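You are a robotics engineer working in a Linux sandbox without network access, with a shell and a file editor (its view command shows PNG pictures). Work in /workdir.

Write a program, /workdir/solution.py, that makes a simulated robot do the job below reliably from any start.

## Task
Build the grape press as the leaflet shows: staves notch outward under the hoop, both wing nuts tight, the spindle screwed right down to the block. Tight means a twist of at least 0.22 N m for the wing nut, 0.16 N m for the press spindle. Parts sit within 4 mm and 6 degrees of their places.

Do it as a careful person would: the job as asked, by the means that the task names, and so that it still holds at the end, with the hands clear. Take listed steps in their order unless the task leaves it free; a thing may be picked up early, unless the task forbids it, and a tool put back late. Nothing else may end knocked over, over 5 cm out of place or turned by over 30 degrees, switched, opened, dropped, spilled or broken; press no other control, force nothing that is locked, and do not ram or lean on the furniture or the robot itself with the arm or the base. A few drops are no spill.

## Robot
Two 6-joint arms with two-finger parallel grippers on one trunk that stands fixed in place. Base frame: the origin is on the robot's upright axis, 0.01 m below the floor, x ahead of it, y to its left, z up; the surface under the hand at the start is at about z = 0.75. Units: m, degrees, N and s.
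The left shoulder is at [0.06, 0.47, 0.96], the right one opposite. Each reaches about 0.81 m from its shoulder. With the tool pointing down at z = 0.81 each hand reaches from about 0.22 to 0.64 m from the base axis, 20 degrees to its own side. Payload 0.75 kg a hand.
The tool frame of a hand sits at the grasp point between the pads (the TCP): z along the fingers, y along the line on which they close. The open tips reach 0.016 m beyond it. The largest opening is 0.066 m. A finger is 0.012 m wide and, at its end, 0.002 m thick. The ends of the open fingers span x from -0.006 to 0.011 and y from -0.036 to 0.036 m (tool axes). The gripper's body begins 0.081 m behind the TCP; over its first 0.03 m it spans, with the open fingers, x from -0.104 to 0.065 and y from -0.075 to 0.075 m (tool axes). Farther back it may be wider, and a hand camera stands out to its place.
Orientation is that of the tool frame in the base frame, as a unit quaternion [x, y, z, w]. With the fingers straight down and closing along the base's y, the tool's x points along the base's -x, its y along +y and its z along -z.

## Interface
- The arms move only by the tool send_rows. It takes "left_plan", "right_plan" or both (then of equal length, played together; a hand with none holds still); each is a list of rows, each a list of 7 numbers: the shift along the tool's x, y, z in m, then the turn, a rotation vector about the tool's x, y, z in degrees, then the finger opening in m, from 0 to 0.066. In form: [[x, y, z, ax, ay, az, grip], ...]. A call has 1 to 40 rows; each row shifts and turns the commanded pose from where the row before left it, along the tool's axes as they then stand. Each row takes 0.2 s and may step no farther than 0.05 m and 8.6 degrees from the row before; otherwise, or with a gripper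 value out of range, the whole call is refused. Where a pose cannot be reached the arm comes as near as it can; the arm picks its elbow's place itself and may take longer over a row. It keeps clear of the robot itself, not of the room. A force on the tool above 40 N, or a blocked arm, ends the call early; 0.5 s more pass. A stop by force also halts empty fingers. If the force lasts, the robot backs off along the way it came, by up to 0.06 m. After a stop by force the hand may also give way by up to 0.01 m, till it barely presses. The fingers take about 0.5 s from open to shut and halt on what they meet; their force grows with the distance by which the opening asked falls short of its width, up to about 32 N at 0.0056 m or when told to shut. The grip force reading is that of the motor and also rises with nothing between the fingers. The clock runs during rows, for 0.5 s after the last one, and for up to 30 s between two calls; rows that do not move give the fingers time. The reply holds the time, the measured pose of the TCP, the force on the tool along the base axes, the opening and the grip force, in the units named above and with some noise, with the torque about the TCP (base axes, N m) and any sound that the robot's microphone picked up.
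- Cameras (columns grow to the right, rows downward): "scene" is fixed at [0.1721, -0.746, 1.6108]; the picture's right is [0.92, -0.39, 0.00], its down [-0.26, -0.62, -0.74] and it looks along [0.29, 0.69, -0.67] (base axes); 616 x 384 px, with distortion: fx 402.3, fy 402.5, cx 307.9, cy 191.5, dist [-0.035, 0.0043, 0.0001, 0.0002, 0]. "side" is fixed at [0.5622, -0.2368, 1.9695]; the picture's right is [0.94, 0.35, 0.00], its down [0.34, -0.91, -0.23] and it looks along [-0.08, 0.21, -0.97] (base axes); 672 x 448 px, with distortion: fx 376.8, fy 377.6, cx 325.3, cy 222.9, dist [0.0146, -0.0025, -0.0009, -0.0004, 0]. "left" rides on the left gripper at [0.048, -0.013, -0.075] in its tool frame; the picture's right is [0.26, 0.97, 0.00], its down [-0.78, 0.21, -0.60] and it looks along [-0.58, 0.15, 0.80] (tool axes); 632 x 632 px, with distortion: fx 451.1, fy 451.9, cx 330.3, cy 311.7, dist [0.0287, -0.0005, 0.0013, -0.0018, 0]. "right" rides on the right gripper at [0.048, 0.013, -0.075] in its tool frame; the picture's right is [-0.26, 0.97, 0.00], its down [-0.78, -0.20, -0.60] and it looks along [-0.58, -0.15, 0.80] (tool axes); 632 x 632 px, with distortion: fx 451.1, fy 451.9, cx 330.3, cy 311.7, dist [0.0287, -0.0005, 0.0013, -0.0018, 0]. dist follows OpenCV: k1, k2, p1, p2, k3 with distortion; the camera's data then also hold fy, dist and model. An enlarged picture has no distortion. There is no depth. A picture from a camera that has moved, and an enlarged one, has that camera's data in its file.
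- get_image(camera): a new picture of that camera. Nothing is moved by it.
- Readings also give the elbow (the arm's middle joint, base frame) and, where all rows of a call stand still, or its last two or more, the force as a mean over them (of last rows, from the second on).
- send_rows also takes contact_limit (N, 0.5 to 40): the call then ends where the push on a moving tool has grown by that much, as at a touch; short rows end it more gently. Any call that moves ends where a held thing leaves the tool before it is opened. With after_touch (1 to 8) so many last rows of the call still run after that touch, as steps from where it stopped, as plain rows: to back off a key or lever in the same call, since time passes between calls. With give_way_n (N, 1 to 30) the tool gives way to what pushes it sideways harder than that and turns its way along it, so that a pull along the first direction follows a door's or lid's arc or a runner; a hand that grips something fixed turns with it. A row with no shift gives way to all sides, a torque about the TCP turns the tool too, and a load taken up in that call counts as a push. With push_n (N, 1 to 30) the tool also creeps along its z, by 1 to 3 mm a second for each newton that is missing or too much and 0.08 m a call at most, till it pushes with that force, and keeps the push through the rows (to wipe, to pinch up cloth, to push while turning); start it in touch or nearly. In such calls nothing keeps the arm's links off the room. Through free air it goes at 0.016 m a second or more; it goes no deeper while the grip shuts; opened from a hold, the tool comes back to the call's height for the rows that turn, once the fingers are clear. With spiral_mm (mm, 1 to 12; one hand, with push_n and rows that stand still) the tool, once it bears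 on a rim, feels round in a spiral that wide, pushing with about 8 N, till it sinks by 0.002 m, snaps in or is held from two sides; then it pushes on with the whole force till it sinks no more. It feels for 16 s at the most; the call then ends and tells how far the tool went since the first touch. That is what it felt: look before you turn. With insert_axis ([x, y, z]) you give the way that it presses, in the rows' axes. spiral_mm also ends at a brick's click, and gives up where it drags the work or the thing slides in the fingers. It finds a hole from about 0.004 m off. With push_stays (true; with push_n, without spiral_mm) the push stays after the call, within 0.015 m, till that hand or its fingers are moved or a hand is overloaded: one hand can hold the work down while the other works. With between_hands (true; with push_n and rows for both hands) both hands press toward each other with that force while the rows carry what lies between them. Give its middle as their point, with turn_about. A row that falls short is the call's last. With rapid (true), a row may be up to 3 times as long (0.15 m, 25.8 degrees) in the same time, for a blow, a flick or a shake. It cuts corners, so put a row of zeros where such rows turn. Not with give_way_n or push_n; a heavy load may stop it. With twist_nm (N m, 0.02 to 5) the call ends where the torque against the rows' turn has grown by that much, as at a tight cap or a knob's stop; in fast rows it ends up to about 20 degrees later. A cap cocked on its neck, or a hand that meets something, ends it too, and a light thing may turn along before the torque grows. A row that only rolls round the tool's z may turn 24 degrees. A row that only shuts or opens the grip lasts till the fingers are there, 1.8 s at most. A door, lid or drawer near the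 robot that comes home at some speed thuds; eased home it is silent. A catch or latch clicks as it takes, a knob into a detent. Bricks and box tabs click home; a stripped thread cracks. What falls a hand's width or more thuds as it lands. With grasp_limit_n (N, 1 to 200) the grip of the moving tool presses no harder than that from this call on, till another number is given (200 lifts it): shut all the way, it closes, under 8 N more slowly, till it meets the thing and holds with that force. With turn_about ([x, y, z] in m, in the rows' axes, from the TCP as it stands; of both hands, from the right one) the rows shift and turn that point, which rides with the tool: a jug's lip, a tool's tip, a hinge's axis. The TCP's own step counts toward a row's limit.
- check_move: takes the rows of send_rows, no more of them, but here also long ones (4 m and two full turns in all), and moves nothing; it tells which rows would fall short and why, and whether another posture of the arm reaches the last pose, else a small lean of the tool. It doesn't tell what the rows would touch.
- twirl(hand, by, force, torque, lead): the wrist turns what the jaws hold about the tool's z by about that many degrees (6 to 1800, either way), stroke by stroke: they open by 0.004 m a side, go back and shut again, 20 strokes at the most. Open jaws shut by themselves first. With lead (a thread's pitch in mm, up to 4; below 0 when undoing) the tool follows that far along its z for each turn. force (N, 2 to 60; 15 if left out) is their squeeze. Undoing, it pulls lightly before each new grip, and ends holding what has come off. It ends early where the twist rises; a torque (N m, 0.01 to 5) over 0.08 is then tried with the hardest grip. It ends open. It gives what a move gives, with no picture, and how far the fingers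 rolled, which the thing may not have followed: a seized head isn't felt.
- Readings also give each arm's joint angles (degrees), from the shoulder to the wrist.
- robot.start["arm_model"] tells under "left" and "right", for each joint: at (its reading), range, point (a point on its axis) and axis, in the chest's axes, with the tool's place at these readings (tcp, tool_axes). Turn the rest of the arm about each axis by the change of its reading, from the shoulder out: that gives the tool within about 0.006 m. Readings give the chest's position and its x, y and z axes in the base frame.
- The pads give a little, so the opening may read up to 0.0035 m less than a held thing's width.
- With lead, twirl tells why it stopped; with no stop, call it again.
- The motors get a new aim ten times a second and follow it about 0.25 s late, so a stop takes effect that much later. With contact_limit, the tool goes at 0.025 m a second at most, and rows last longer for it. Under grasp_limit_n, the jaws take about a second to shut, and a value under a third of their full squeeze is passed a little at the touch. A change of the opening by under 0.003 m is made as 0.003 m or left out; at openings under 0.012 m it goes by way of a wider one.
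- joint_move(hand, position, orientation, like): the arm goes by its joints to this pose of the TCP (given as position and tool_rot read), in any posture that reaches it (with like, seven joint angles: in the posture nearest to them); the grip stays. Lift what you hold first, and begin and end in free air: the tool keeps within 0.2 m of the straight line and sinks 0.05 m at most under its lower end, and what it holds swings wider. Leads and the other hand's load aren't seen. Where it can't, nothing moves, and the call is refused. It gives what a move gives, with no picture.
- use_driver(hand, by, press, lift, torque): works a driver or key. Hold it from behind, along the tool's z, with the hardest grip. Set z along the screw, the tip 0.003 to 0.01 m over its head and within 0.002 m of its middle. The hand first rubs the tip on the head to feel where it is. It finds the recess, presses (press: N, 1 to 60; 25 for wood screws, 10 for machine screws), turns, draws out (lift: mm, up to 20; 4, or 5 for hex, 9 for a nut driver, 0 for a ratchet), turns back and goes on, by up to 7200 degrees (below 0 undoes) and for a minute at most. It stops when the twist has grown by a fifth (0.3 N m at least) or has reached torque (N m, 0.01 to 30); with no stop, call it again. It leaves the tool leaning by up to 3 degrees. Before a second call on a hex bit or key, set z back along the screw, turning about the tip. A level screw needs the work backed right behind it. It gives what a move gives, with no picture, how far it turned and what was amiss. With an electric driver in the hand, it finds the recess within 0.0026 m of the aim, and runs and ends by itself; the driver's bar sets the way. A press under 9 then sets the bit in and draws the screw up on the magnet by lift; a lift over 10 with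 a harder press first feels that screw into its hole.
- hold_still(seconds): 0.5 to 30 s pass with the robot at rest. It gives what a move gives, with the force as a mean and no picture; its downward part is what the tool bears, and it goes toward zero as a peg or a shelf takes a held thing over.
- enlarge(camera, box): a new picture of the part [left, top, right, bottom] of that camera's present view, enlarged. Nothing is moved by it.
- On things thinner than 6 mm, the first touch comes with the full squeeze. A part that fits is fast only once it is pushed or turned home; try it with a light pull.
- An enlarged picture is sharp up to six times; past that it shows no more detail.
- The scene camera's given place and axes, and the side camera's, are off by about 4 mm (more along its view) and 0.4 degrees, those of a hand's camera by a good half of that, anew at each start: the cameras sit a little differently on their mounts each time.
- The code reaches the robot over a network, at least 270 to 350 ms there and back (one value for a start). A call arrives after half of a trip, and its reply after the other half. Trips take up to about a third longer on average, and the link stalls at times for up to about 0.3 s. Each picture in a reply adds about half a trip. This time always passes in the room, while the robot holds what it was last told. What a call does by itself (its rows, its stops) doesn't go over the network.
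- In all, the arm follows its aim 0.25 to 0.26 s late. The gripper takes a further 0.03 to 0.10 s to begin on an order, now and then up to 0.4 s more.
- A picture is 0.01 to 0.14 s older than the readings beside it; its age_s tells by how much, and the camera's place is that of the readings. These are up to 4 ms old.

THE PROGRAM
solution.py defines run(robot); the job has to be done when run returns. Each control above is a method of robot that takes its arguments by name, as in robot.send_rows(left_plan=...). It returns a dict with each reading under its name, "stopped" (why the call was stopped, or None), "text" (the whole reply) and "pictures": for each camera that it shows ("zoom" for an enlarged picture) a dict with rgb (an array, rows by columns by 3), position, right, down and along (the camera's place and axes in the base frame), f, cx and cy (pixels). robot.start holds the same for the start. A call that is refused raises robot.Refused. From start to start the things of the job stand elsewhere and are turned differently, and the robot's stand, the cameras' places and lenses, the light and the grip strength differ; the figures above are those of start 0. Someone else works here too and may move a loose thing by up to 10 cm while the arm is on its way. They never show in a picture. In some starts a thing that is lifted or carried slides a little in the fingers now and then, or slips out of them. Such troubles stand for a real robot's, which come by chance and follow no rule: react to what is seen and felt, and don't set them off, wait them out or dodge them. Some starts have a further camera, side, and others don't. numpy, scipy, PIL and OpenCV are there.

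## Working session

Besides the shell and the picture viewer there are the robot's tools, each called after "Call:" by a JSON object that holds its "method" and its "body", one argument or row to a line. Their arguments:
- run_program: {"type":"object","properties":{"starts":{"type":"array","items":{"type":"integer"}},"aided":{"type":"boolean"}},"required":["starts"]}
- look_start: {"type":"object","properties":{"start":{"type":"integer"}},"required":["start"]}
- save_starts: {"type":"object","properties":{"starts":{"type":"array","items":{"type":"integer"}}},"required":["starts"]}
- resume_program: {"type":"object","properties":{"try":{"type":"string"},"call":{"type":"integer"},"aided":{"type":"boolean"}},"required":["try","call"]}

Start 0 reads:
clock: 0.0
left_position: [0.3737, 0.2768, 1.0847]
left_tool_rot: [0.0, 1.0, 0.003, -0.005]
left_contact_force: [1.3, 0.4, 0.1]
left_torque: [-0.01, -0.01, -0.02]
left_finger_gap: 0.0661
left_gripper_force: 0.0
left_joint angles: [31.6, 2.4, 0.0, 82.4, 0.0, 96.0, 31.6]
left_elbow: [0.1209, 0.4318, 1.2569]
right_position: [0.2889, -0.03, 1.0484]
right_tool_rot: [0.0, 1.0, -0.007, -0.003]
right_contact_force: [1.4, 0.0, 0.9]
right_torque: [-0.02, -0.05, -0.02]
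right_finger_gap: 0.0661
right_gripper_force: 0.0
right_joint angles: [62.5, 31.0, 0.0, 47.1, 0.1, 102.8, 62.5]
right_elbow: [0.1549, -0.288, 1.186]
chest position: [0.0001, -0.0001, 0.9599]
chest axes: [[1.0, 0.0, 0.0], [0.0, 1.0, 0.0], [0.0, 0.0, 1.0]]
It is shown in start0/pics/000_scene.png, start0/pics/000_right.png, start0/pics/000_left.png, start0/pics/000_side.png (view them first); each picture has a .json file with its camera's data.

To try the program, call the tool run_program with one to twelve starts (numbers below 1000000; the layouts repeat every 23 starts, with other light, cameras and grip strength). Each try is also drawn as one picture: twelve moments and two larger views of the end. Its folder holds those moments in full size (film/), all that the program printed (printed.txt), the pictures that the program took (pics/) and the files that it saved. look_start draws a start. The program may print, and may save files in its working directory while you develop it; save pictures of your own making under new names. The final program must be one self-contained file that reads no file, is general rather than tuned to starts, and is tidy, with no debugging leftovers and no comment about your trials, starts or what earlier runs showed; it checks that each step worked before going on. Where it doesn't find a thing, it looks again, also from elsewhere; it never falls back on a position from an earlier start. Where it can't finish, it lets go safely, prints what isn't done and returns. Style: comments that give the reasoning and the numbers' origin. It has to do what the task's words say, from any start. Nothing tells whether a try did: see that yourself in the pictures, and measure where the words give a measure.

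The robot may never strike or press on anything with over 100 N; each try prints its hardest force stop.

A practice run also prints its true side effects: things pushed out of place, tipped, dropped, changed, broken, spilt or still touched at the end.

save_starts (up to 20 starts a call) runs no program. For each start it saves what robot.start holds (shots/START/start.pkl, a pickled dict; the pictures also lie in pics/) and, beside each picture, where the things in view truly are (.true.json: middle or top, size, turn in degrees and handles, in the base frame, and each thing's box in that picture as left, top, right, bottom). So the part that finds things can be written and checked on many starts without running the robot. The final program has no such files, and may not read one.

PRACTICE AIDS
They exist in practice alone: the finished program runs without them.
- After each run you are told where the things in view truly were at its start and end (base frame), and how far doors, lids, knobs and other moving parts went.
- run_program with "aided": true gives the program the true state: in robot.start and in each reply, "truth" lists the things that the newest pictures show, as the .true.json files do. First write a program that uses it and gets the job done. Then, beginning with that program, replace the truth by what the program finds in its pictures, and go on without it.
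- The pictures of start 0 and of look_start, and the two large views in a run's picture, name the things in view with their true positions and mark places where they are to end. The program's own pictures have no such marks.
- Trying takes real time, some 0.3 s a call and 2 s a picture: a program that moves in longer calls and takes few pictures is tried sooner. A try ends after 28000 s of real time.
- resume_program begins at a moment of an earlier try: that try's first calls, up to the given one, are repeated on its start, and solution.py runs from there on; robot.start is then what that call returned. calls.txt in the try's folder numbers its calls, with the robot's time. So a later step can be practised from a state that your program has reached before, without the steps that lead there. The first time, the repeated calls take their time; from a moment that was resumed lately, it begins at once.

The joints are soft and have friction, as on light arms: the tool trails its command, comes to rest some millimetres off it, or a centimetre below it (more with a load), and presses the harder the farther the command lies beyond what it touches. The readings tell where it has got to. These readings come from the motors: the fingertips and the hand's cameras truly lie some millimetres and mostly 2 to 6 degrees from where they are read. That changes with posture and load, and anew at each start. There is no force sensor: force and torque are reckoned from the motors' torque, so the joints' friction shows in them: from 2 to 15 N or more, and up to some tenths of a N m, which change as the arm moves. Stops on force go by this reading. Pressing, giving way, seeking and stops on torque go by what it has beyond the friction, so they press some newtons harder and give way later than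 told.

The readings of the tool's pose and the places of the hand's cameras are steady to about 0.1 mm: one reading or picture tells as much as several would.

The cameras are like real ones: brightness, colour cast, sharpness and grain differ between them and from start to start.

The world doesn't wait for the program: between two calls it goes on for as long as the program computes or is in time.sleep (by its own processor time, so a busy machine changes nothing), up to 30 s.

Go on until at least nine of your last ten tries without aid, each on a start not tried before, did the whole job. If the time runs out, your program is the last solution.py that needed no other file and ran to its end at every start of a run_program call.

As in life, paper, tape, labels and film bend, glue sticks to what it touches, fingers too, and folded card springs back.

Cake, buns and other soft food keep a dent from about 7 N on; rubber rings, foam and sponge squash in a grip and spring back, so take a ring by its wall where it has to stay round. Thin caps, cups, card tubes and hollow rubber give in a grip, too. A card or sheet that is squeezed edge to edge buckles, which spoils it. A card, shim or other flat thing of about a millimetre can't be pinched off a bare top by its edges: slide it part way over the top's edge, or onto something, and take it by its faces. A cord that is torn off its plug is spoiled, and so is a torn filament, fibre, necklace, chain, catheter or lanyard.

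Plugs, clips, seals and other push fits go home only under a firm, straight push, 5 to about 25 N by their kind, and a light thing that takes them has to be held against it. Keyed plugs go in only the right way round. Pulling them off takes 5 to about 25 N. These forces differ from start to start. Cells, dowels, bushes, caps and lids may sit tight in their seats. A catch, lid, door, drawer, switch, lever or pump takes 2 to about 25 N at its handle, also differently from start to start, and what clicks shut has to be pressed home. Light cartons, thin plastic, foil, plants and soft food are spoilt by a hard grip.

```bash
cd /workdir && ls -laR . | head -60 && cat start0/pics/*.json && nproc && free -g && python3 -V
```

```text
.:
total 16
drwxr-xr-x  4 agent agent 4096 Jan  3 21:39 .
drwxr-xr-x 22 root  root  4096 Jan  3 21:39 ..
drwxr-xr-x  2 agent agent 4096 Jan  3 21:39 pics
drwxr-xr-x  3 agent agent 4096 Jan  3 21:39 start0

./pics:
total 8
drwxr-xr-x 2 agent agent 4096 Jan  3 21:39 .
drwxr-xr-x 4 agent agent 4096 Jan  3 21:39 ..

./start0:
total 12
drwxr-xr-x 3 agent agent 4096 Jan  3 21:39 .
drwxr-xr-x 4 agent agent 4096 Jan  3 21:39 ..
drwxr-xr-x 2 agent agent 4096 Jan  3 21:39 pics

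./start0/pics:
total 1772
drwxr-xr-x 2 agent agent   4096 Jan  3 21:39 .
drwxr-xr-x 3 agent agent   4096 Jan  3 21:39 ..
-rw-r--r-- 1 agent agent    274 Jan  1  1970 000_left.json
-rw-r--r-- 1 agent agent 495404 Jan  1  1970 000_left.png
-rw-r--r-- 1 agent agent    278 Jan  1  1970 000_right.json
-rw-r--r-- 1 agent agent 426491 Jan  1  1970 000_right.png
-rw-r--r-- 1 agent agent    274 Jan  1  1970 000_scene.json
-rw-r--r-- 1 agent agent 391235 Jan  1  1970 000_scene.png
-rw-r--r-- 1 agent agent    274 Jan  1  1970 000_side.json
-rw-r--r-- 1 agent agent 467589 Jan  1  1970 000_side.png
{"position": [0.3275, 0.2638, 1.1597], "right": [-0.2564, 0.9666, 0.01], "down": [0.782, 0.2014, 0.5899], "along": [0.5682, 0.1591, -0.8074], "f": 451.1, "cx": 330.3, "cy": 311.7, "fy": 451.9, "dist": [0.0287, -0.0005, 0.0013, -0.0018, 0], "model": "radial", "age_s": 0.044}{"position": [0.2411, -0.017, 1.124], "right": [0.2554, 0.9667, -0.0163], "down": [0.7807, -0.1962, 0.5933], "along": [0.5703, -0.1642, -0.8048], "f": 451.1, "cx": 330.3, "cy": 311.7, "fy": 451.9, "dist": [0.0287, -0.0005, 0.0013, -0.0018, 0], "model": "radial", "age_s": 0.038}{"position": [0.1721, -0.746, 1.6108], "right": [0.9226, -0.3857, 0.0], "down": [-0.2575, -0.616, -0.7445], "along": [0.2872, 0.6869, -0.6677], "f": 402.3, "cx": 307.9, "cy": 191.5, "fy": 402.5, "dist": [-0.035, 0.0043, 0.0001, 0.0002, 0], "model": "radial", "age_s": 0.037}{"position": [0.5622, -0.2368, 1.9695], "right": [0.9353, 0.3537, 0.0], "down": [0.3445, -0.911, -0.2266], "along": [-0.0802, 0.212, -0.974], "f": 376.8, "cx": 325.3, "cy": 222.9, "fy": 377.6, "dist": [0.0146, -0.0025, -0.0009, -0.0004, 0], "model": "radial", "age_s": 0.05}2
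               total        used        free      shared  buff/cache   available
Mem:               3           0           3           0           0           3
Swap:              0           0           0
Python 3.13.15
```

View /workdir/start0/pics/000_scene.png

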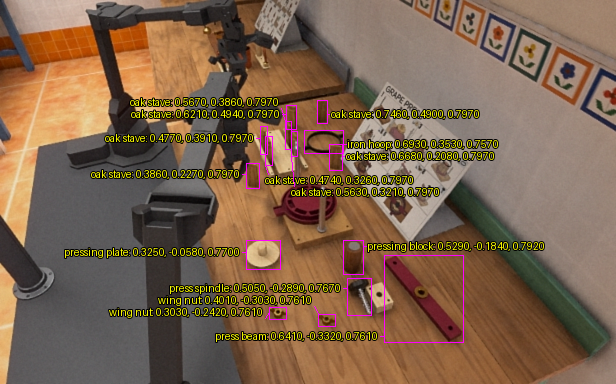

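View /workdir/start0/pics/000_right.png

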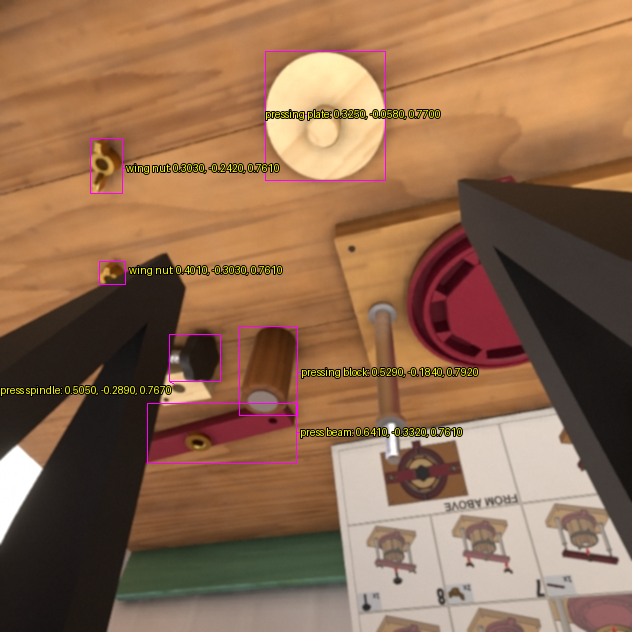

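View /workdir/start0/pics/000_left.png

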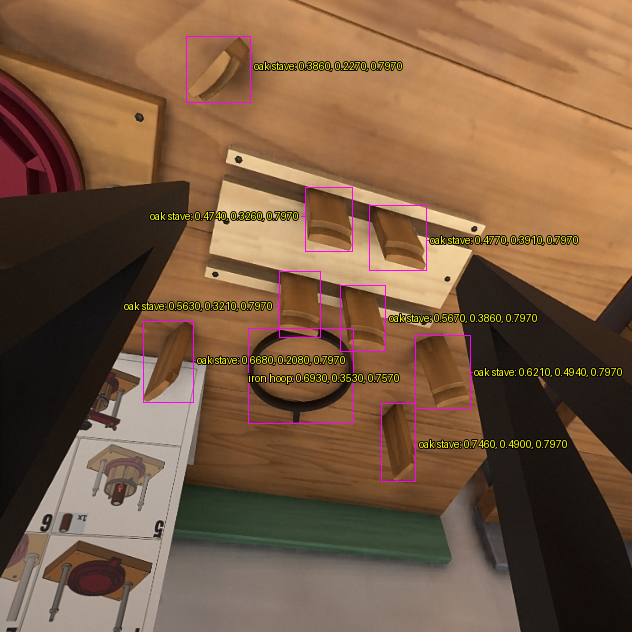

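View /workdir/start0/pics/000_side.png

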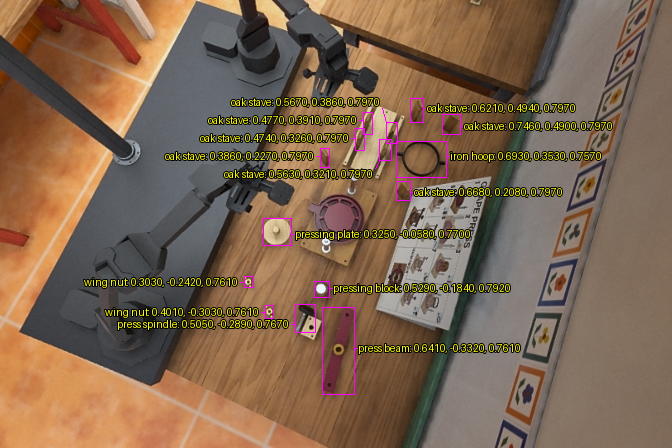

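Call:
{"method": "save_starts", "body": {
  "starts": [0,1,2,3,4,5,6,7,8,9,10,11,12,13,14,15,16,17,18,19]
}}

```text
shots/0: start.pkl, pics/000_scene.true.json, pics/000_right.true.json, pics/000_left.true.json, pics/000_side.true.json
shots/1: start.pkl, pics/000_scene.true.json, pics/000_right.true.json, pics/000_left.true.json, pics/000_side.true.json
shots/2: start.pkl, pics/000_scene.true.json, pics/000_right.true.json, pics/000_left.true.json, pics/000_side.true.json
shots/3: start.pkl, pics/000_scene.true.json, pics/000_right.true.json, pics/000_left.true.json, pics/000_side.true.json
shots/4: start.pkl, pics/000_scene.true.json, pics/000_right.true.json, pics/000_left.true.json, pics/000_side.true.json
shots/5: start.pkl, pics/000_scene.true.json, pics/000_right.true.json, pics/000_left.true.json, pics/000_side.true.json
shots/6: start.pkl, pics/000_scene.true.json, pics/000_right.true.json, pics/000_left.true.json, pics/000_side.true.json
shots/7: start.pkl, pics/000_scene.true.json, pics/000_right.true.json, pics/000_left.true.json, pics/000_side.true.json
shots/8: start.pkl, pics/000_scene.true.json, pics/000_right.true.json, pics/000_left.true.json, pics/000_side.true.json
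shots/9: start.pkl, pics/000_scene.true.json, pics/000_right.true.json, pics/000_left.true.json, pics/000_side.true.json
shots/10: start.pkl, pics/000_scene.true.json, pics/000_right.true.json, pics/000_left.true.json, pics/000_side.true.json
shots/11: start.pkl, pics/000_scene.true.json, pics/000_right.true.json, pics/000_left.true.json, pics/000_side.true.json
shots/12: start.pkl, pics/000_scene.true.json, pics/000_right.true.json, pics/000_left.true.json, pics/000_side.true.json
shots/13: start.pkl, pics/000_scene.true.json, pics/000_right.true.json, pics/000_left.true.json, pics/000_side.true.json
shots/14: start.pkl, pics/000_scene.true.json, pics/000_right.true.json, pics/000_left.true.json, pics/000_side.true.json
shots/15: start.pkl, pics/000_scene.true.json, pics/000_right.true.json, pics/000_left.true.json, pics/000_side.true.json
shots/16: start.pkl, pics/000_scene.true.json, pics/000_right.true.json, pics/000_left.true.json, pics/000_side.true.json
shots/17: start.pkl, pics/000_scene.true.json, pics/000_right.true.json, pics/000_left.true.json, pics/000_side.true.json
shots/18: start.pkl, pics/000_scene.true.json, pics/000_right.true.json, pics/000_left.true.json, pics/000_side.true.json
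shots/19: start.pkl, pics/000_scene.true.json, pics/000_right.true.json, pics/000_left.true.json, pics/000_side.true.json
```

Call:
{"method": "look_start", "body": {
  "start": 1
}}

```text
clock: 0.0
left_position: [0.2963, 0.1956, 1.1288]
left_tool_rot: [-0.001, 1.0, 0.003, -0.003]
left_contact_force: [0.3, -0.6, 0.5]
left_torque: [0.03, 0.04, 0.02]
left_finger_gap: 0.0659
left_gripper_force: 0.1
left_joint angles: [49.2, 2.6, 0.0, 73.6, 0.1, 104.4, 49.3]
left_elbow: [0.1081, 0.4148, 1.2569]
right_position: [0.2815, -0.0718, 1.0493]
right_tool_rot: [-0.001, 1.0, -0.005, -0.004]
right_contact_force: [0.3, -0.2, -0.5]
right_torque: [0.01, 0.01, 0.02]
right_finger_gap: 0.0659
right_gripper_force: 0.0
right_joint angles: [60.9, 20.2, 0.0, 64.5, 0.1, 96.1, 60.7]
right_elbow: [0.138, -0.3309, 1.2212]
chest position: [0.0001, -0.0002, 0.9602]
chest axes: [[1.0, 0.0002, 0.0], [-0.0002, 1.0, 0.0], [0.0, 0.0, 1.0]]
pictures: runs/002_start1/pics/000_scene.png, runs/002_start1/pics/000_right.png, runs/002_start1/pics/000_left.png, runs/002_start1/pics/000_side.png
```

Call:
{"method": "save_starts", "body": {
  "starts": [20,21,22,23,24,25,26,27,28,29,30,31,32,33,34,35,36,37,38,39]
}}

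```text
shots/20: start.pkl, pics/000_scene.true.json, pics/000_right.true.json, pics/000_left.true.json, pics/000_side.true.json
shots/21: start.pkl, pics/000_scene.true.json, pics/000_right.true.json, pics/000_left.true.json, pics/000_side.true.json
shots/22: start.pkl, pics/000_scene.true.json, pics/000_right.true.json, pics/000_left.true.json, pics/000_side.true.json
shots/23: start.pkl, pics/000_scene.true.json, pics/000_right.true.json, pics/000_left.true.json, pics/000_side.true.json
shots/24: start.pkl, pics/000_scene.true.json, pics/000_right.true.json, pics/000_left.true.json, pics/000_side.true.json
shots/25: start.pkl, pics/000_scene.true.json, pics/000_right.true.json, pics/000_left.true.json, pics/000_side.true.json
shots/26: start.pkl, pics/000_scene.true.json, pics/000_right.true.json, pics/000_left.true.json, pics/000_side.true.json
shots/27: start.pkl, pics/000_scene.true.json, pics/000_right.true.json, pics/000_left.true.json, pics/000_side.true.json
shots/28: start.pkl, pics/000_scene.true.json, pics/000_right.true.json, pics/000_left.true.json, pics/000_side.true.json
shots/29: start.pkl, pics/000_scene.true.json, pics/000_right.true.json, pics/000_left.true.json, pics/000_side.true.json
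shots/30: start.pkl, pics/000_scene.true.json, pics/000_right.true.json, pics/000_left.true.json, pics/000_side.true.json
shots/31: start.pkl, pics/000_scene.true.json, pics/000_right.true.json, pics/000_left.true.json, pics/000_side.true.json
shots/32: start.pkl, pics/000_scene.true.json, pics/000_right.true.json, pics/000_left.true.json, pics/000_side.true.json
shots/33: start.pkl, pics/000_scene.true.json, pics/000_right.true.json, pics/000_left.true.json, pics/000_side.true.json
shots/34: start.pkl, pics/000_scene.true.json, pics/000_right.true.json, pics/000_left.true.json, pics/000_side.true.json
shots/35: start.pkl, pics/000_scene.true.json, pics/000_right.true.json, pics/000_left.true.json, pics/000_side.true.json
shots/36: start.pkl, pics/000_scene.true.json, pics/000_right.true.json, pics/000_left.true.json, pics/000_side.true.json
shots/37: start.pkl, pics/000_scene.true.json, pics/000_right.true.json, pics/000_left.true.json, pics/000_side.true.json
shots/38: start.pkl, pics/000_scene.true.json, pics/000_right.true.json, pics/000_left.true.json, pics/000_side.true.json
shots/39: start.pkl, pics/000_scene.true.json, pics/000_right.true.json, pics/000_left.true.json, pics/000_side.true.json
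```

```bash
cd /workdir && ls shots/0 shots/0/pics && cat shots/0/pics/000_scene.true.json && python3 -c "
import pickle
d=pickle.load(open('shots/0/start.pkl','rb'))
for k,v in d.items():
    if k=='pictures':
        for c,p in v.items(): print(c,{a:(b if a!='rgb' else b.shape) for a,b in p.items()})
    else: print(k,v)
"; pip list 2>/dev/null
```

```text
shots/0:
pics
start.pkl

shots/0/pics:
000_left.json
000_left.png
000_left.true.json
000_right.json
000_right.png
000_right.true.json
000_scene.json
000_scene.png
000_scene.true.json
000_side.json
000_side.png
000_side.true.json
{"time_s": 0.0, "things": [{"name": "oak stave", "centre": [0.621, 0.494, 0.797], "size": [0.014, 0.035, 0.095], "yaw": -146.0, "tilt": 0, "foot_top_z": [0.75, 0.845], "box": [286, 105, 296, 129]}, {"name": "oak stave", "centre": [0.477, 0.391, 0.797], "size": [0.014, 0.035, 0.095], "yaw": 177.0, "tilt": 0, "foot_top_z": [0.75, 0.845], "box": [260, 126, 267, 154]}, {"name": "oak stave", "centre": [0.474, 0.326, 0.797], "size": [0.014, 0.035, 0.095], "yaw": 177.0, "tilt": 0, "foot_top_z": [0.75, 0.845], "box": [265, 136, 272, 165]}, {"name": "oak stave", "centre": [0.386, 0.227, 0.797], "size": [0.014, 0.035, 0.095], "yaw": 55.0, "tilt": 0, "foot_top_z": [0.75, 0.845], "box": [246, 163, 259, 188]}, {"name": "oak stave", "centre": [0.746, 0.49, 0.797], "size": [0.014, 0.035, 0.095], "yaw": 73.0, "tilt": 0, "foot_top_z": [0.75, 0.845], "box": [317, 100, 327, 123]}, {"name": "oak stave", "centre": [0.567, 0.386, 0.797], "size": [0.014, 0.035, 0.095], "yaw": 177.0, "tilt": 0, "foot_top_z": [0.75, 0.845], "box": [285, 121, 291, 149]}, {"name": "oak stave", "centre": [0.563, 0.321, 0.797], "size": [0.014, 0.035, 0.095], "yaw": 177.0, "tilt": 0, "foot_top_z": [0.75, 0.845], "box": [291, 131, 297, 156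]}, {"name": "oak stave", "centre": [0.668, 0.208, 0.797], "size": [0.014, 0.035, 0.095], "yaw": 56.0, "tilt": 0, "foot_top_z": [0.75, 0.845], "box": [329, 144, 342, 170]}, {"name": "iron hoop", "centre": [0.693, 0.353, 0.757], "size": [0.125, 0.166, 0.014], "yaw": -82.0, "tilt": 0, "foot_top_z": [0.75, 0.764], "box": [304, 130, 343, 153]}, {"name": "pressing plate", "centre": [0.325, -0.058, 0.77], "size": [0.09, 0.09, 0.041], "yaw": -65.0, "tilt": 0, "foot_top_z": [0.75, 0.791], "box": [246, 240, 280, 269]}, {"name": "pressing block", "centre": [0.529, -0.184, 0.792], "size": [0.046, 0.046, 0.085], "yaw": -65.0, "tilt": 0, "foot_top_z": [0.75, 0.835], "box": [343, 240, 363, 274]}, {"name": "press beam", "centre": [0.641, -0.332, 0.761], "size": [0.25, 0.036, 0.022], "yaw": -85.0, "tilt": 0, "foot_top_z": [0.75, 0.772], "box": [384, 255, 463, 342]}, {"name": "wing nut", "centre": [0.303, -0.242, 0.761], "size": [0.042, 0.021, 0.023], "yaw": 141.0, "tilt": 0, "foot_top_z": [0.75, 0.773], "box": [269, 307, 286, 319]}, {"name": "wing nut", "centre": [0.401, -0.303, 0.761], "size": [0.042, 0.021, 0.023], "yaw": 139.0, "tilt": 0, "foot_top_z": [0.75, 0.773], "box": [318, 314, 335, 326]}, {"name": "press spindle", "centre": [0.505, -0.289, 0.767], "size": [0.052, 0.052, 0.083], "yaw": -140.0, "tilt": 74, "foot_top_z": [0.725, 0.808], "box": [347, 278, 371, 315]}]}stopped None
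text clock: 0.0
left_position: [0.3737, 0.2768, 1.0847]
left_tool_rot: [0.0, 1.0, 0.003, -0.005]
left_contact_force: [1.3, 0.4, 0.1]
left_torque: [-0.01, -0.01, -0.02]
left_finger_gap: 0.0661
left_gripper_force: 0.0
left_joint angles: [31.6, 2.4, 0.0, 82.4, 0.0, 96.0, 31.6]
left_elbow: [0.1209, 0.4318, 1.2569]
right_position: [0.2889, -0.03, 1.0484]
right_tool_rot: [0.0, 1.0, -0.007, -0.003]
right_contact_force: [1.4, 0.0, 0.9]
right_torque: [-0.02, -0.05, -0.02]
right_finger_gap: 0.0661
right_gripper_force: 0.0
right_joint angles: [62.5, 31.0, 0.0, 47.1, 0.1, 102.8, 62.5]
right_elbow: [0.1549, -0.288, 1.186]
chest position: [0.0001, -0.0001, 0.9599]
chest axes: [[1.0, 0.0, 0.0], [0.0, 1.0, 0.0], [0.0, 0.0, 1.0]]
clock 0.0
left_position [0.3737, 0.2768, 1.0847]
left_tool_rot [0.0, 1.0, 0.003, -0.005]
left_contact_force [1.3, 0.4, 0.1]
left_torque [-0.01, -0.01, -0.02]
left_finger_gap 0.0661
left_gripper_force 0.0
left_joint angles [31.6, 2.4, 0.0, 82.4, 0.0, 96.0, 31.6]
left_elbow [0.1209, 0.4318, 1.2569]
right_position [0.2889, -0.03, 1.0484]
right_tool_rot [0.0, 1.0, -0.007, -0.003]
right_contact_force [1.4, 0.0, 0.9]
right_torque [-0.02, -0.05, -0.02]
right_finger_gap 0.0661
right_gripper_force 0.0
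right_joint angles [62.5, 31.0, 0.0, 47.1, 0.1, 102.8, 62.5]
right_elbow [0.1549, -0.288, 1.186]
chest position [0.0001, -0.0001, 0.9599]
chest axes [[1.0, 0.0, 0.0], [0.0, 1.0, 0.0], [0.0, 0.0, 1.0]]
scene {'position': array([ 0.1721, -0.746 ,  1.6108]), 'right': array([ 0.9226, -0.3857,  0.    ]), 'down': array([-0.2575, -0.616 , -0.7445]), 'along': array([ 0.2872,  0.6869, -0.6677]), 'f': 402.3, 'cx': 307.9, 'cy': 191.5, 'fy': 402.5, 'dist': array([-0.035 ,  0.0043,  0.0001,  0.0002,  0.    ]), 'model': 'radial', 'age_s': 0.037, 'rgb': (384, 616, 3)}
right {'position': array([ 0.2411, -0.017 ,  1.124 ]), 'right': array([ 0.2554,  0.9667, -0.0163]), 'down': array([ 0.7807, -0.1962,  0.5933]), 'along': array([ 0.5703, -0.1642, -0.8048]), 'f': 451.1, 'cx': 330.3, 'cy': 311.7, 'fy': 451.9, 'dist': array([ 0.0287, -0.0005,  0.0013, -0.0018,  0.    ]), 'model': 'radial', 'age_s': 0.038, 'rgb': (632, 632, 3)}
left {'position': array([0.3275, 0.2638, 1.1597]), 'right': array([-0.2564,  0.9666,  0.01  ]), 'down': array([0.782 , 0.2014, 0.5899]), 'along': array([ 0.5682,  0.1591, -0.8074]), 'f': 451.1, 'cx': 330.3, 'cy': 311.7, 'fy': 451.9, 'dist': array([ 0.0287, -0.0005,  0.0013, -0.0018,  0.    ]), 'model': 'radial', 'age_s': 0.044, 'rgb': (632, 632, 3)}
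side {'position': array([ 0.5622, -0.2368,  1.9695]), 'right': array([0.9353, 0.3537, 0.    ]), 'down': array([ 0.3445, -0.911 , -0.2266]), 'along': array([-0.0802,  0.212 , -0.974 ]), 'f': 376.8, 'cx': 325.3, 'cy': 222.9, 'fy': 377.6, 'dist': array([ 0.0146, -0.0025, -0.0009, -0.0004,  0.    ]), 'model': 'radial', 'age_s': 0.05, 'rgb': (448, 672, 3)}
arm_model {'left': {'at': [31.63, 2.42, 0.0, 82.36, -0.04, 95.99, 31.59], 'range': [[-175.0, 175.0], [-104.0, 70.0], [0.0, 0.0], [2.0, 178.0], [-175.0, 175.0], [-105.0, 126.0], [-175.0, 175.0]], 'point': [[0.06, 0.47, -0.0481], [0.06, 0.47, 0.0], [0.06, 0.47, 0.0], [0.1214, 0.4322, 0.2972], [0.291, 0.3277, 0.3154], [0.3758, 0.2755, 0.3245], [0.3747, 0.2763, 0.2198]], 'axis': [[0.0, 0.0, -1.0], [0.5244, 0.8515, 0.0], [0.0, 0.0, 0.0], [0.5244, 0.8515, 0.0], [-0.848, 0.5222, -0.0909], [0.5243, 0.8515, 0.0007], [0.0111, -0.0077, 0.9999]], 'slides': [False, False, False, False, False, False, False], 'tcp': [0.3737, 0.277, 0.1248], 'tool_axes': [[-0.9999, -0.0003, 0.0103], [-0.0003, 1.0, 0.0077], [-0.0103, 0.0077, -0.9999]]}, 'right': {'at': [62.53, 31.02, 0.0, 47.12, 0.06, 102.82, 62.45], 'range': [[-175.0, 175.0], [-104.0, 70.0], [0.0, 0.0], [2.0, 178.0], [-175.0, 175.0], [-105.0, 126.0], [-175.0, 175.0]], 'point': [[0.06, -0.47, -0.048], [0.06, -0.47, 0.0], [0.06, -0.47, 0.0], [0.1549, -0.2876, 0.2264], [0.2452, -0.1139, 0.2675], [0.2903, -0.0271, 0.2881], [0.2894, -0.0286, 0.1833]], 'axis': [[0.0, 0.0, 1.0], [-0.8872, 0.4613, 0.0], [0.0, 0.0, 0.0], [-0.8872, 0.4613, 0.0], [0.4515, 0.8683, 0.2055], [-0.8873, 0.4611, 0.001], [-0.0086, -0.0144, -0.9999]], 'slides': [False, False, False, False, False, False, False], 'tcp': [0.2887, -0.0299, 0.0883], 'tool_axes': [[-1.0, -0.0006, 0.0078], [-0.0007, 0.9999, -0.0144], [-0.0078, -0.0144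, -0.9999]]}}
```

```bash
cd /workdir && cat > /tmp/a.py <<'E'
import json,glob,pickle
import numpy as np
for s in range(24):
    th={}
    for f in glob.glob(f'shots/{s}/pics/*.true.json'):
        for t in json.load(open(f))['things']:
            th[(t['name'],tuple(t['centre']))]=t
    d=pickle.load(open(f'shots/{s}/start.pkl','rb'))
    print('---',s,d['left_position'],d['right_position'],d['chest position'], d['pictures']['scene']['position'],d['pictures']['side']['position'], d['pictures']['scene']['rgb'].shape, d['pictures']['left']['rgb'].shape, d['pictures']['left']['f'])
    for k,t in sorted(th.items()):
        print('  ',t['name'],t['centre'],t['size'],t['yaw'],t['tilt'], {a:b for a,b in t.items() if a not in('name','centre','size','yaw','tilt','box','foot_top_z')} or '')
E
python3 /tmp/a.py > /tmp/all.txt; head -70 /tmp/all.txt; grep -e --- /tmp/all.txt
python3 - <<'E'
from PIL import Image
import numpy as np
for nm,cam in (('sc','scene'),('sd','side')):
  for j in range(2):
    W=Image.new('RGB',(3*660,4*440))
    for i in range(12):
        im=Image.open(f'/workdir/shots/{i+12*j}/pics/000_{cam}.png')
        W.paste(im,((i%3)*660,(i//3)*440))
    W.save(f'/tmp/{nm}{j}.png')
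E
```

```text
--- 0 [0.3737, 0.2768, 1.0847] [0.2889, -0.03, 1.0484] [0.0001, -0.0001, 0.9599] [ 0.1721 -0.746   1.6108] [ 0.5622 -0.2368  1.9695] (384, 616, 3) (632, 632, 3) 451.1
   iron hoop [0.693, 0.353, 0.757] [0.125, 0.166, 0.014] -82.0 0 
   oak stave [0.386, 0.227, 0.797] [0.014, 0.035, 0.095] 55.0 0 
   oak stave [0.474, 0.326, 0.797] [0.014, 0.035, 0.095] 177.0 0 
   oak stave [0.477, 0.391, 0.797] [0.014, 0.035, 0.095] 177.0 0 
   oak stave [0.563, 0.321, 0.797] [0.014, 0.035, 0.095] 177.0 0 
   oak stave [0.567, 0.386, 0.797] [0.014, 0.035, 0.095] 177.0 0 
   oak stave [0.621, 0.494, 0.797] [0.014, 0.035, 0.095] -146.0 0 
   oak stave [0.668, 0.208, 0.797] [0.014, 0.035, 0.095] 56.0 0 
   oak stave [0.746, 0.49, 0.797] [0.014, 0.035, 0.095] 73.0 0 
   press beam [0.641, -0.332, 0.761] [0.25, 0.036, 0.022] -85.0 0 
   press spindle [0.505, -0.289, 0.767] [0.052, 0.052, 0.083] -140.0 74 
   pressing block [0.529, -0.184, 0.792] [0.046, 0.046, 0.085] -65.0 0 
   pressing plate [0.325, -0.058, 0.77] [0.09, 0.09, 0.041] -65.0 0 
   wing nut [0.303, -0.242, 0.761] [0.042, 0.021, 0.023] 141.0 0 
   wing nut [0.401, -0.303, 0.761] [0.042, 0.021, 0.023] 139.0 0 
--- 1 [0.2963, 0.1956, 1.1288] [0.2815, -0.0718, 1.0493] [0.0001, -0.0002, 0.9602] [ 0.0111 -0.8027  1.9898] [ 0.5169 -0.0509  2.0011] (384, 616, 3) (632, 632, 3) 451.1
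   iron hoop [0.707, 0.293, 0.756] [0.125, 0.166, 0.014] -30.0 0 
   oak stave [0.276, 0.226, 0.797] [0.014, 0.035, 0.095] -103.0 0 
   oak stave [0.326, 0.436, 0.797] [0.014, 0.035, 0.095] -163.0 0 
   oak stave [0.365, 0.233, 0.797] [0.014, 0.035, 0.095] 142.0 0 
   oak stave [0.452, 0.187, 0.797] [0.014, 0.035, 0.095] -168.0 0 
   oak stave [0.461, 0.479, 0.797] [0.014, 0.035, 0.095] -45.0 0 
   oak stave [0.571, 0.313, 0.797] [0.014, 0.035, 0.095] -179.0 0 
   oak stave [0.572, 0.248, 0.797] [0.014, 0.035, 0.095] -179.0 0 
   oak stave [0.573, 0.183, 0.797] [0.014, 0.035, 0.095] -179.0 0 
   press beam [0.709, -0.31, 0.76] [0.25, 0.036, 0.022] 92.0 0 
   press spindle [0.563, -0.331, 0.767] [0.052, 0.052, 0.083] 27.0 74 
   pressing block [0.626, -0.189, 0.792] [0.046, 0.046, 0.085] -120.0 0 
   pressing plate [0.462, -0.225, 0.77] [0.09, 0.09, 0.041] 104.0 0 
   wing nut [0.404, -0.383, 0.761] [0.042, 0.021, 0.023] -72.0 0 
   wing nut [0.555, -0.256, 0.761] [0.042, 0.021, 0.023] 44.0 0 
--- 2 [0.3726, 0.6588, 1.0687] [0.3641, -0.2061, 1.0353] [0.0001, 0.0001, 0.96] [0.1421 0.7006 1.7728] [0.4594 0.0242 2.1092] (384, 616, 3) (632, 632, 3) 451.1
   iron hoop [0.75, 0.184, 0.741] [0.125, 0.166, 0.014] -9.0 0 
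   oak stave [0.347, 0.28, 0.782] [0.014, 0.035, 0.095] -132.0 0 
   oak stave [0.378, 0.058, 0.782] [0.014, 0.035, 0.095] 10.0 0 
   oak stave [0.386, 0.158, 0.782] [0.014, 0.035, 0.095] -136.0 0 
   oak stave [0.508, 0.395, 0.782] [0.014, 0.035, 0.095] 32.0 0 
   oak stave [0.515, 0.287, 0.782] [0.014, 0.035, 0.095] -28.0 0 
   oak stave [0.612, 0.073, 0.782] [0.014, 0.035, 0.095] 173.0 0 
   oak stave [0.619, 0.138, 0.782] [0.014, 0.035, 0.095] 173.0 0 
   oak stave [0.627, 0.202, 0.782] [0.014, 0.035, 0.095] 173.0 0 
   press beam [0.766, -0.444, 0.745] [0.25, 0.036, 0.022] -173.0 0 
   press spindle [0.522, -0.45, 0.751] [0.052, 0.052, 0.083] -178.0 74 
   pressing block [0.685, -0.336, 0.777] [0.046, 0.046, 0.085] 119.0 0 
   pressing plate [0.534, -0.617, 0.755] [0.09, 0.09, 0.041] -76.0 0 
   wing nut [0.405, -0.468, 0.746] [0.042, 0.021, 0.023] -60.0 0 
   wing nut [0.446, -0.361, 0.746] [0.042, 0.021, 0.023] -158.0 0 
--- 3 [0.2646, 0.1193, 1.103] [0.2706, -0.1052, 1.0952] [-0.0, -0.0001, 0.9601] [0.073  0.7072 1.5509] [ 0.6997 -0.2282  2.002 ] (384, 616, 3) (632, 632, 3) 451.1
   iron hoop [0.716, 0.203, 0.741] [0.125, 0.166, 0.014] -13.0 0 
   oak stave [0.299, 0.231, 0.782] [0.014, 0.035, 0.095] -106.0 0 
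   oak stave [0.4, 0.253, 0.782] [0.014, 0.035, 0.095] 96.0 0 
   oak stave [0.429, 0.333, 0.782] [0.014, 0.035, 0.095] -146.0 0 
   oak stave [0.456, 0.116, 0.782] [0.014, 0.035, 0.095] 176.0 0 
   oak stave [0.546, 0.109, 0.782] [0.014, 0.035, 0.095] 176.0 0 
   oak stave [0.551, 0.174, 0.782] [0.014, 0.035, 0.095] 176.0 0 
   oak stave [0.555, 0.239, 0.782] [0.014, 0.035, 0.095] 176.0 0 
   oak stave [0.573, 0.385, 0.782] [0.014, 0.035, 0.095] -111.0 0 
   press beam [0.689, -0.507, 0.745] [0.25, 0.036, 0.022] -106.0 0 
   press spindle [0.552, -0.46, 0.752] [0.052, 0.052, 0.083] 86.0 74 
   pressing block [0.598, -0.305, 0.777] [0.046, 0.046, 0.085] 92.0 0 
   pressing plate [0.624, -0.19, 0.755] [0.09, 0.09, 0.041] 66.0 0 
   wing nut [0.282, -0.554, 0.746] [0.042, 0.021, 0.023] -12.0 0 
   wing nut [0.359, -0.27, 0.746] [0.042, 0.021, 0.023] -50.0 0 
--- 4 [0.2667, 0.1153, 1.0925] [0.3427, -0.0895, 1.0314] [-0.0001, 0.0001, 0.9599] [0.8182 1.0616 1.8144] [0.1441 0.0093 1.9718] (384, 616, 3) (632, 632, 3) 451.1
   iron hoop [0.681, 0.32, 0.739] [0.125, 0.166, 0.014] -4.0 0 
   leaflet [0.734, -0.016, 0.865] [0.42, 0.193, 0.265] -90.0 0 
   oak stave [0.264, 0.288, 0.779] [0.014, 0.035, 0.095] -38.0 0 
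   oak stave [0.344, 0.152, 0.779] [0.014, 0.035, 0.095] 119.0 0 
   oak stave [0.393, 0.49, 0.779] [0.014, 0.035, 0.095] -125.0 0 
--- 0 [0.3737, 0.2768, 1.0847] [0.2889, -0.03, 1.0484] [0.0001, -0.0001, 0.9599] [ 0.1721 -0.746   1.6108] [ 0.5622 -0.2368  1.9695] (384, 616, 3) (632, 632, 3) 451.1
--- 1 [0.2963, 0.1956, 1.1288] [0.2815, -0.0718, 1.0493] [0.0001, -0.0002, 0.9602] [ 0.0111 -0.8027  1.9898] [ 0.5169 -0.0509  2.0011] (384, 616, 3) (632, 632, 3) 451.1
--- 2 [0.3726, 0.6588, 1.0687] [0.3641, -0.2061, 1.0353] [0.0001, 0.0001, 0.96] [0.1421 0.7006 1.7728] [0.4594 0.0242 2.1092] (384, 616, 3) (632, 632, 3) 451.1
--- 3 [0.2646, 0.1193, 1.103] [0.2706, -0.1052, 1.0952] [-0.0, -0.0001, 0.9601] [0.073  0.7072 1.5509] [ 0.6997 -0.2282  2.002 ] (384, 616, 3) (632, 632, 3) 451.1
--- 4 [0.2667, 0.1153, 1.0925] [0.3427, -0.0895, 1.0314] [-0.0001, 0.0001, 0.9599] [0.8182 1.0616 1.8144] [0.1441 0.0093 1.9718] (384, 616, 3) (632, 632, 3) 451.1
--- 5 [0.3375, 0.3116, 1.0725] [0.2858, -0.0503, 1.0493] [-0.0002, 0.0001, 0.9599] [-0.4601  1.1969  2.0839] [ 0.1019 -0.1723  1.9636] (384, 616, 3) (632, 632, 3) 451.1
--- 6 [0.3349, 0.2513, 1.0933] [0.2834, -0.0607, 1.0439] [0.0002, -0.0002, 0.96] [ 0.0093 -0.8177  1.5185] [ 0.5927 -0.1771  1.9876] (384, 616, 3) (632, 632, 3) 451.1
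--- 7 [0.2988, 0.1906, 1.0908] [0.2846, -0.0587, 1.0783] [0.0002, 0.0, 0.9601] [0.2442 0.8312 1.495 ] [ 0.1069 -0.0856  2.2581] (384, 616, 3) (632, 632, 3) 451.1
--- 8 [0.343, 0.0894, 1.0392] [0.3436, -0.2393, 1.0735] [-0.0, -0.0002, 0.9599] [ 0.0215 -0.5758  1.7851] [0.0059 0.1821 2.2609] (384, 616, 3) (632, 632, 3) 451.1
--- 9 [0.3593, 0.2137, 1.0325] [0.3483, -0.0654, 1.0315] [0.0002, -0.0, 0.9601] [ 0.8636 -0.7014  1.6854] [0.0152 0.0521 2.3169] (384, 616, 3) (632, 632, 3) 451.1
--- 10 [0.3573, 0.2179, 1.0608] [0.2789, -0.0768, 1.0648] [-0.0, 0.0, 0.96] [-0.4367  1.1891  2.0841] [0.0099 0.104  2.2966] (384, 616, 3) (632, 632, 3) 451.1
--- 11 [0.3607, 0.2121, 1.0583] [0.3303, -0.1275, 1.0301] [0.0002, 0.0001, 0.9601] [ 0.3781 -0.8826  1.4147] [ 0.2817 -0.1385  1.8954] (384, 616, 3) (632, 632, 3) 451.1
--- 12 [0.2723, 0.1003, 1.0701] [0.3653, -0.2043, 1.031] [-0.0001, 0.0, 0.96] [0.7668 0.7548 1.4871] [-0.0761 -0.1524  2.2667] (384, 616, 3) (632, 632, 3) 451.1
--- 13 [0.3115, 0.1686, 1.0784] [0.2838, -0.0594, 1.0485] [0.0002, -0.0001, 0.9599] [0.5681 0.7661 1.6   ] [0.2273 0.0689 1.9464] (384, 616, 3) (632, 632, 3) 451.1
--- 14 [0.325, 0.7211, 1.058] [0.2745, -0.094, 1.0784] [0.0, 0.0001, 0.96] [ 0.1917 -0.5395  1.9137] [0.0864 0.1234 2.0917] (384, 616, 3) (632, 632, 3) 451.1
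--- 15 [0.3426, 0.7029, 1.0921] [0.2609, -0.1284, 1.1056] [0.0001, -0.0001, 0.9599] [-0.1408 -0.6654  2.2314] [0.1242 0.0563 2.1487] (384, 616, 3) (632, 632, 3) 451.1
--- 16 [0.3497, 0.2304, 1.081] [0.2833, -0.0666, 1.0942] [0.0, 0.0001, 0.96] [ 0.5507 -0.7716  1.7583] [ 0.0332 -0.2867  1.9589] (384, 616, 3) (632, 632, 3) 451.1
--- 17 [0.3649, 0.2052, 1.0459] [0.2854, -0.0512, 1.0446] [0.0002, 0.0, 0.9599] [ 0.3088 -0.8567  1.5852] [ 0.0231 -0.322   2.3034] (384, 616, 3) (632, 632, 3) 451.1
--- 18 [0.3663, 0.6685, 1.0615] [0.3784, -0.2699, 1.0679] [-0.0001, -0.0002, 0.96] [-0.2313  0.738   2.1232] [ 0.5838 -0.1385  2.154 ] (384, 616, 3) (632, 632, 3) 451.1
--- 19 [0.3109, 0.1708, 1.0936] [0.3383, -0.1047, 1.0422] [-0.0, 0.0001, 0.9601] [-0.1239  1.1765  2.2716] [ 0.1278 -0.1654  2.0331] (384, 616, 3) (632, 632, 3) 451.1
--- 20 [0.2949, 0.1971, 1.121] [0.3618, -0.6758, 1.0658] [-0.0001, -0.0001, 0.96] [0.0592 0.5012 1.7382] [ 0.2551 -0.102   2.0092] (384, 616, 3) (632, 632, 3) 451.1
--- 21 [0.2927, 0.2006, 1.1319] [0.277, -0.0857, 1.0692] [-0.0001, -0.0001, 0.9603] [0.0646 0.9382 1.9207] [ 0.2127 -0.1774  2.0165] (384, 616, 3) (632, 632, 3) 451.1
--- 22 [0.4307, 0.3605, 1.0747] [0.2869, -0.0414, 1.0432] [0.0, -0.0001, 0.9599] [0.8492 0.568  1.7167] [ 0.119  -0.2142  1.9636] (384, 616, 3) (632, 632, 3) 451.1
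--- 23 [0.3143, 0.1645, 1.0884] [0.3425, -0.091, 1.0319] [-0.0001, 0.0001, 0.9599] [0.2671 0.8731 1.46  ] [ 0.2687 -0.2153  1.9593] (384, 616, 3) (632, 632, 3) 451.1
```

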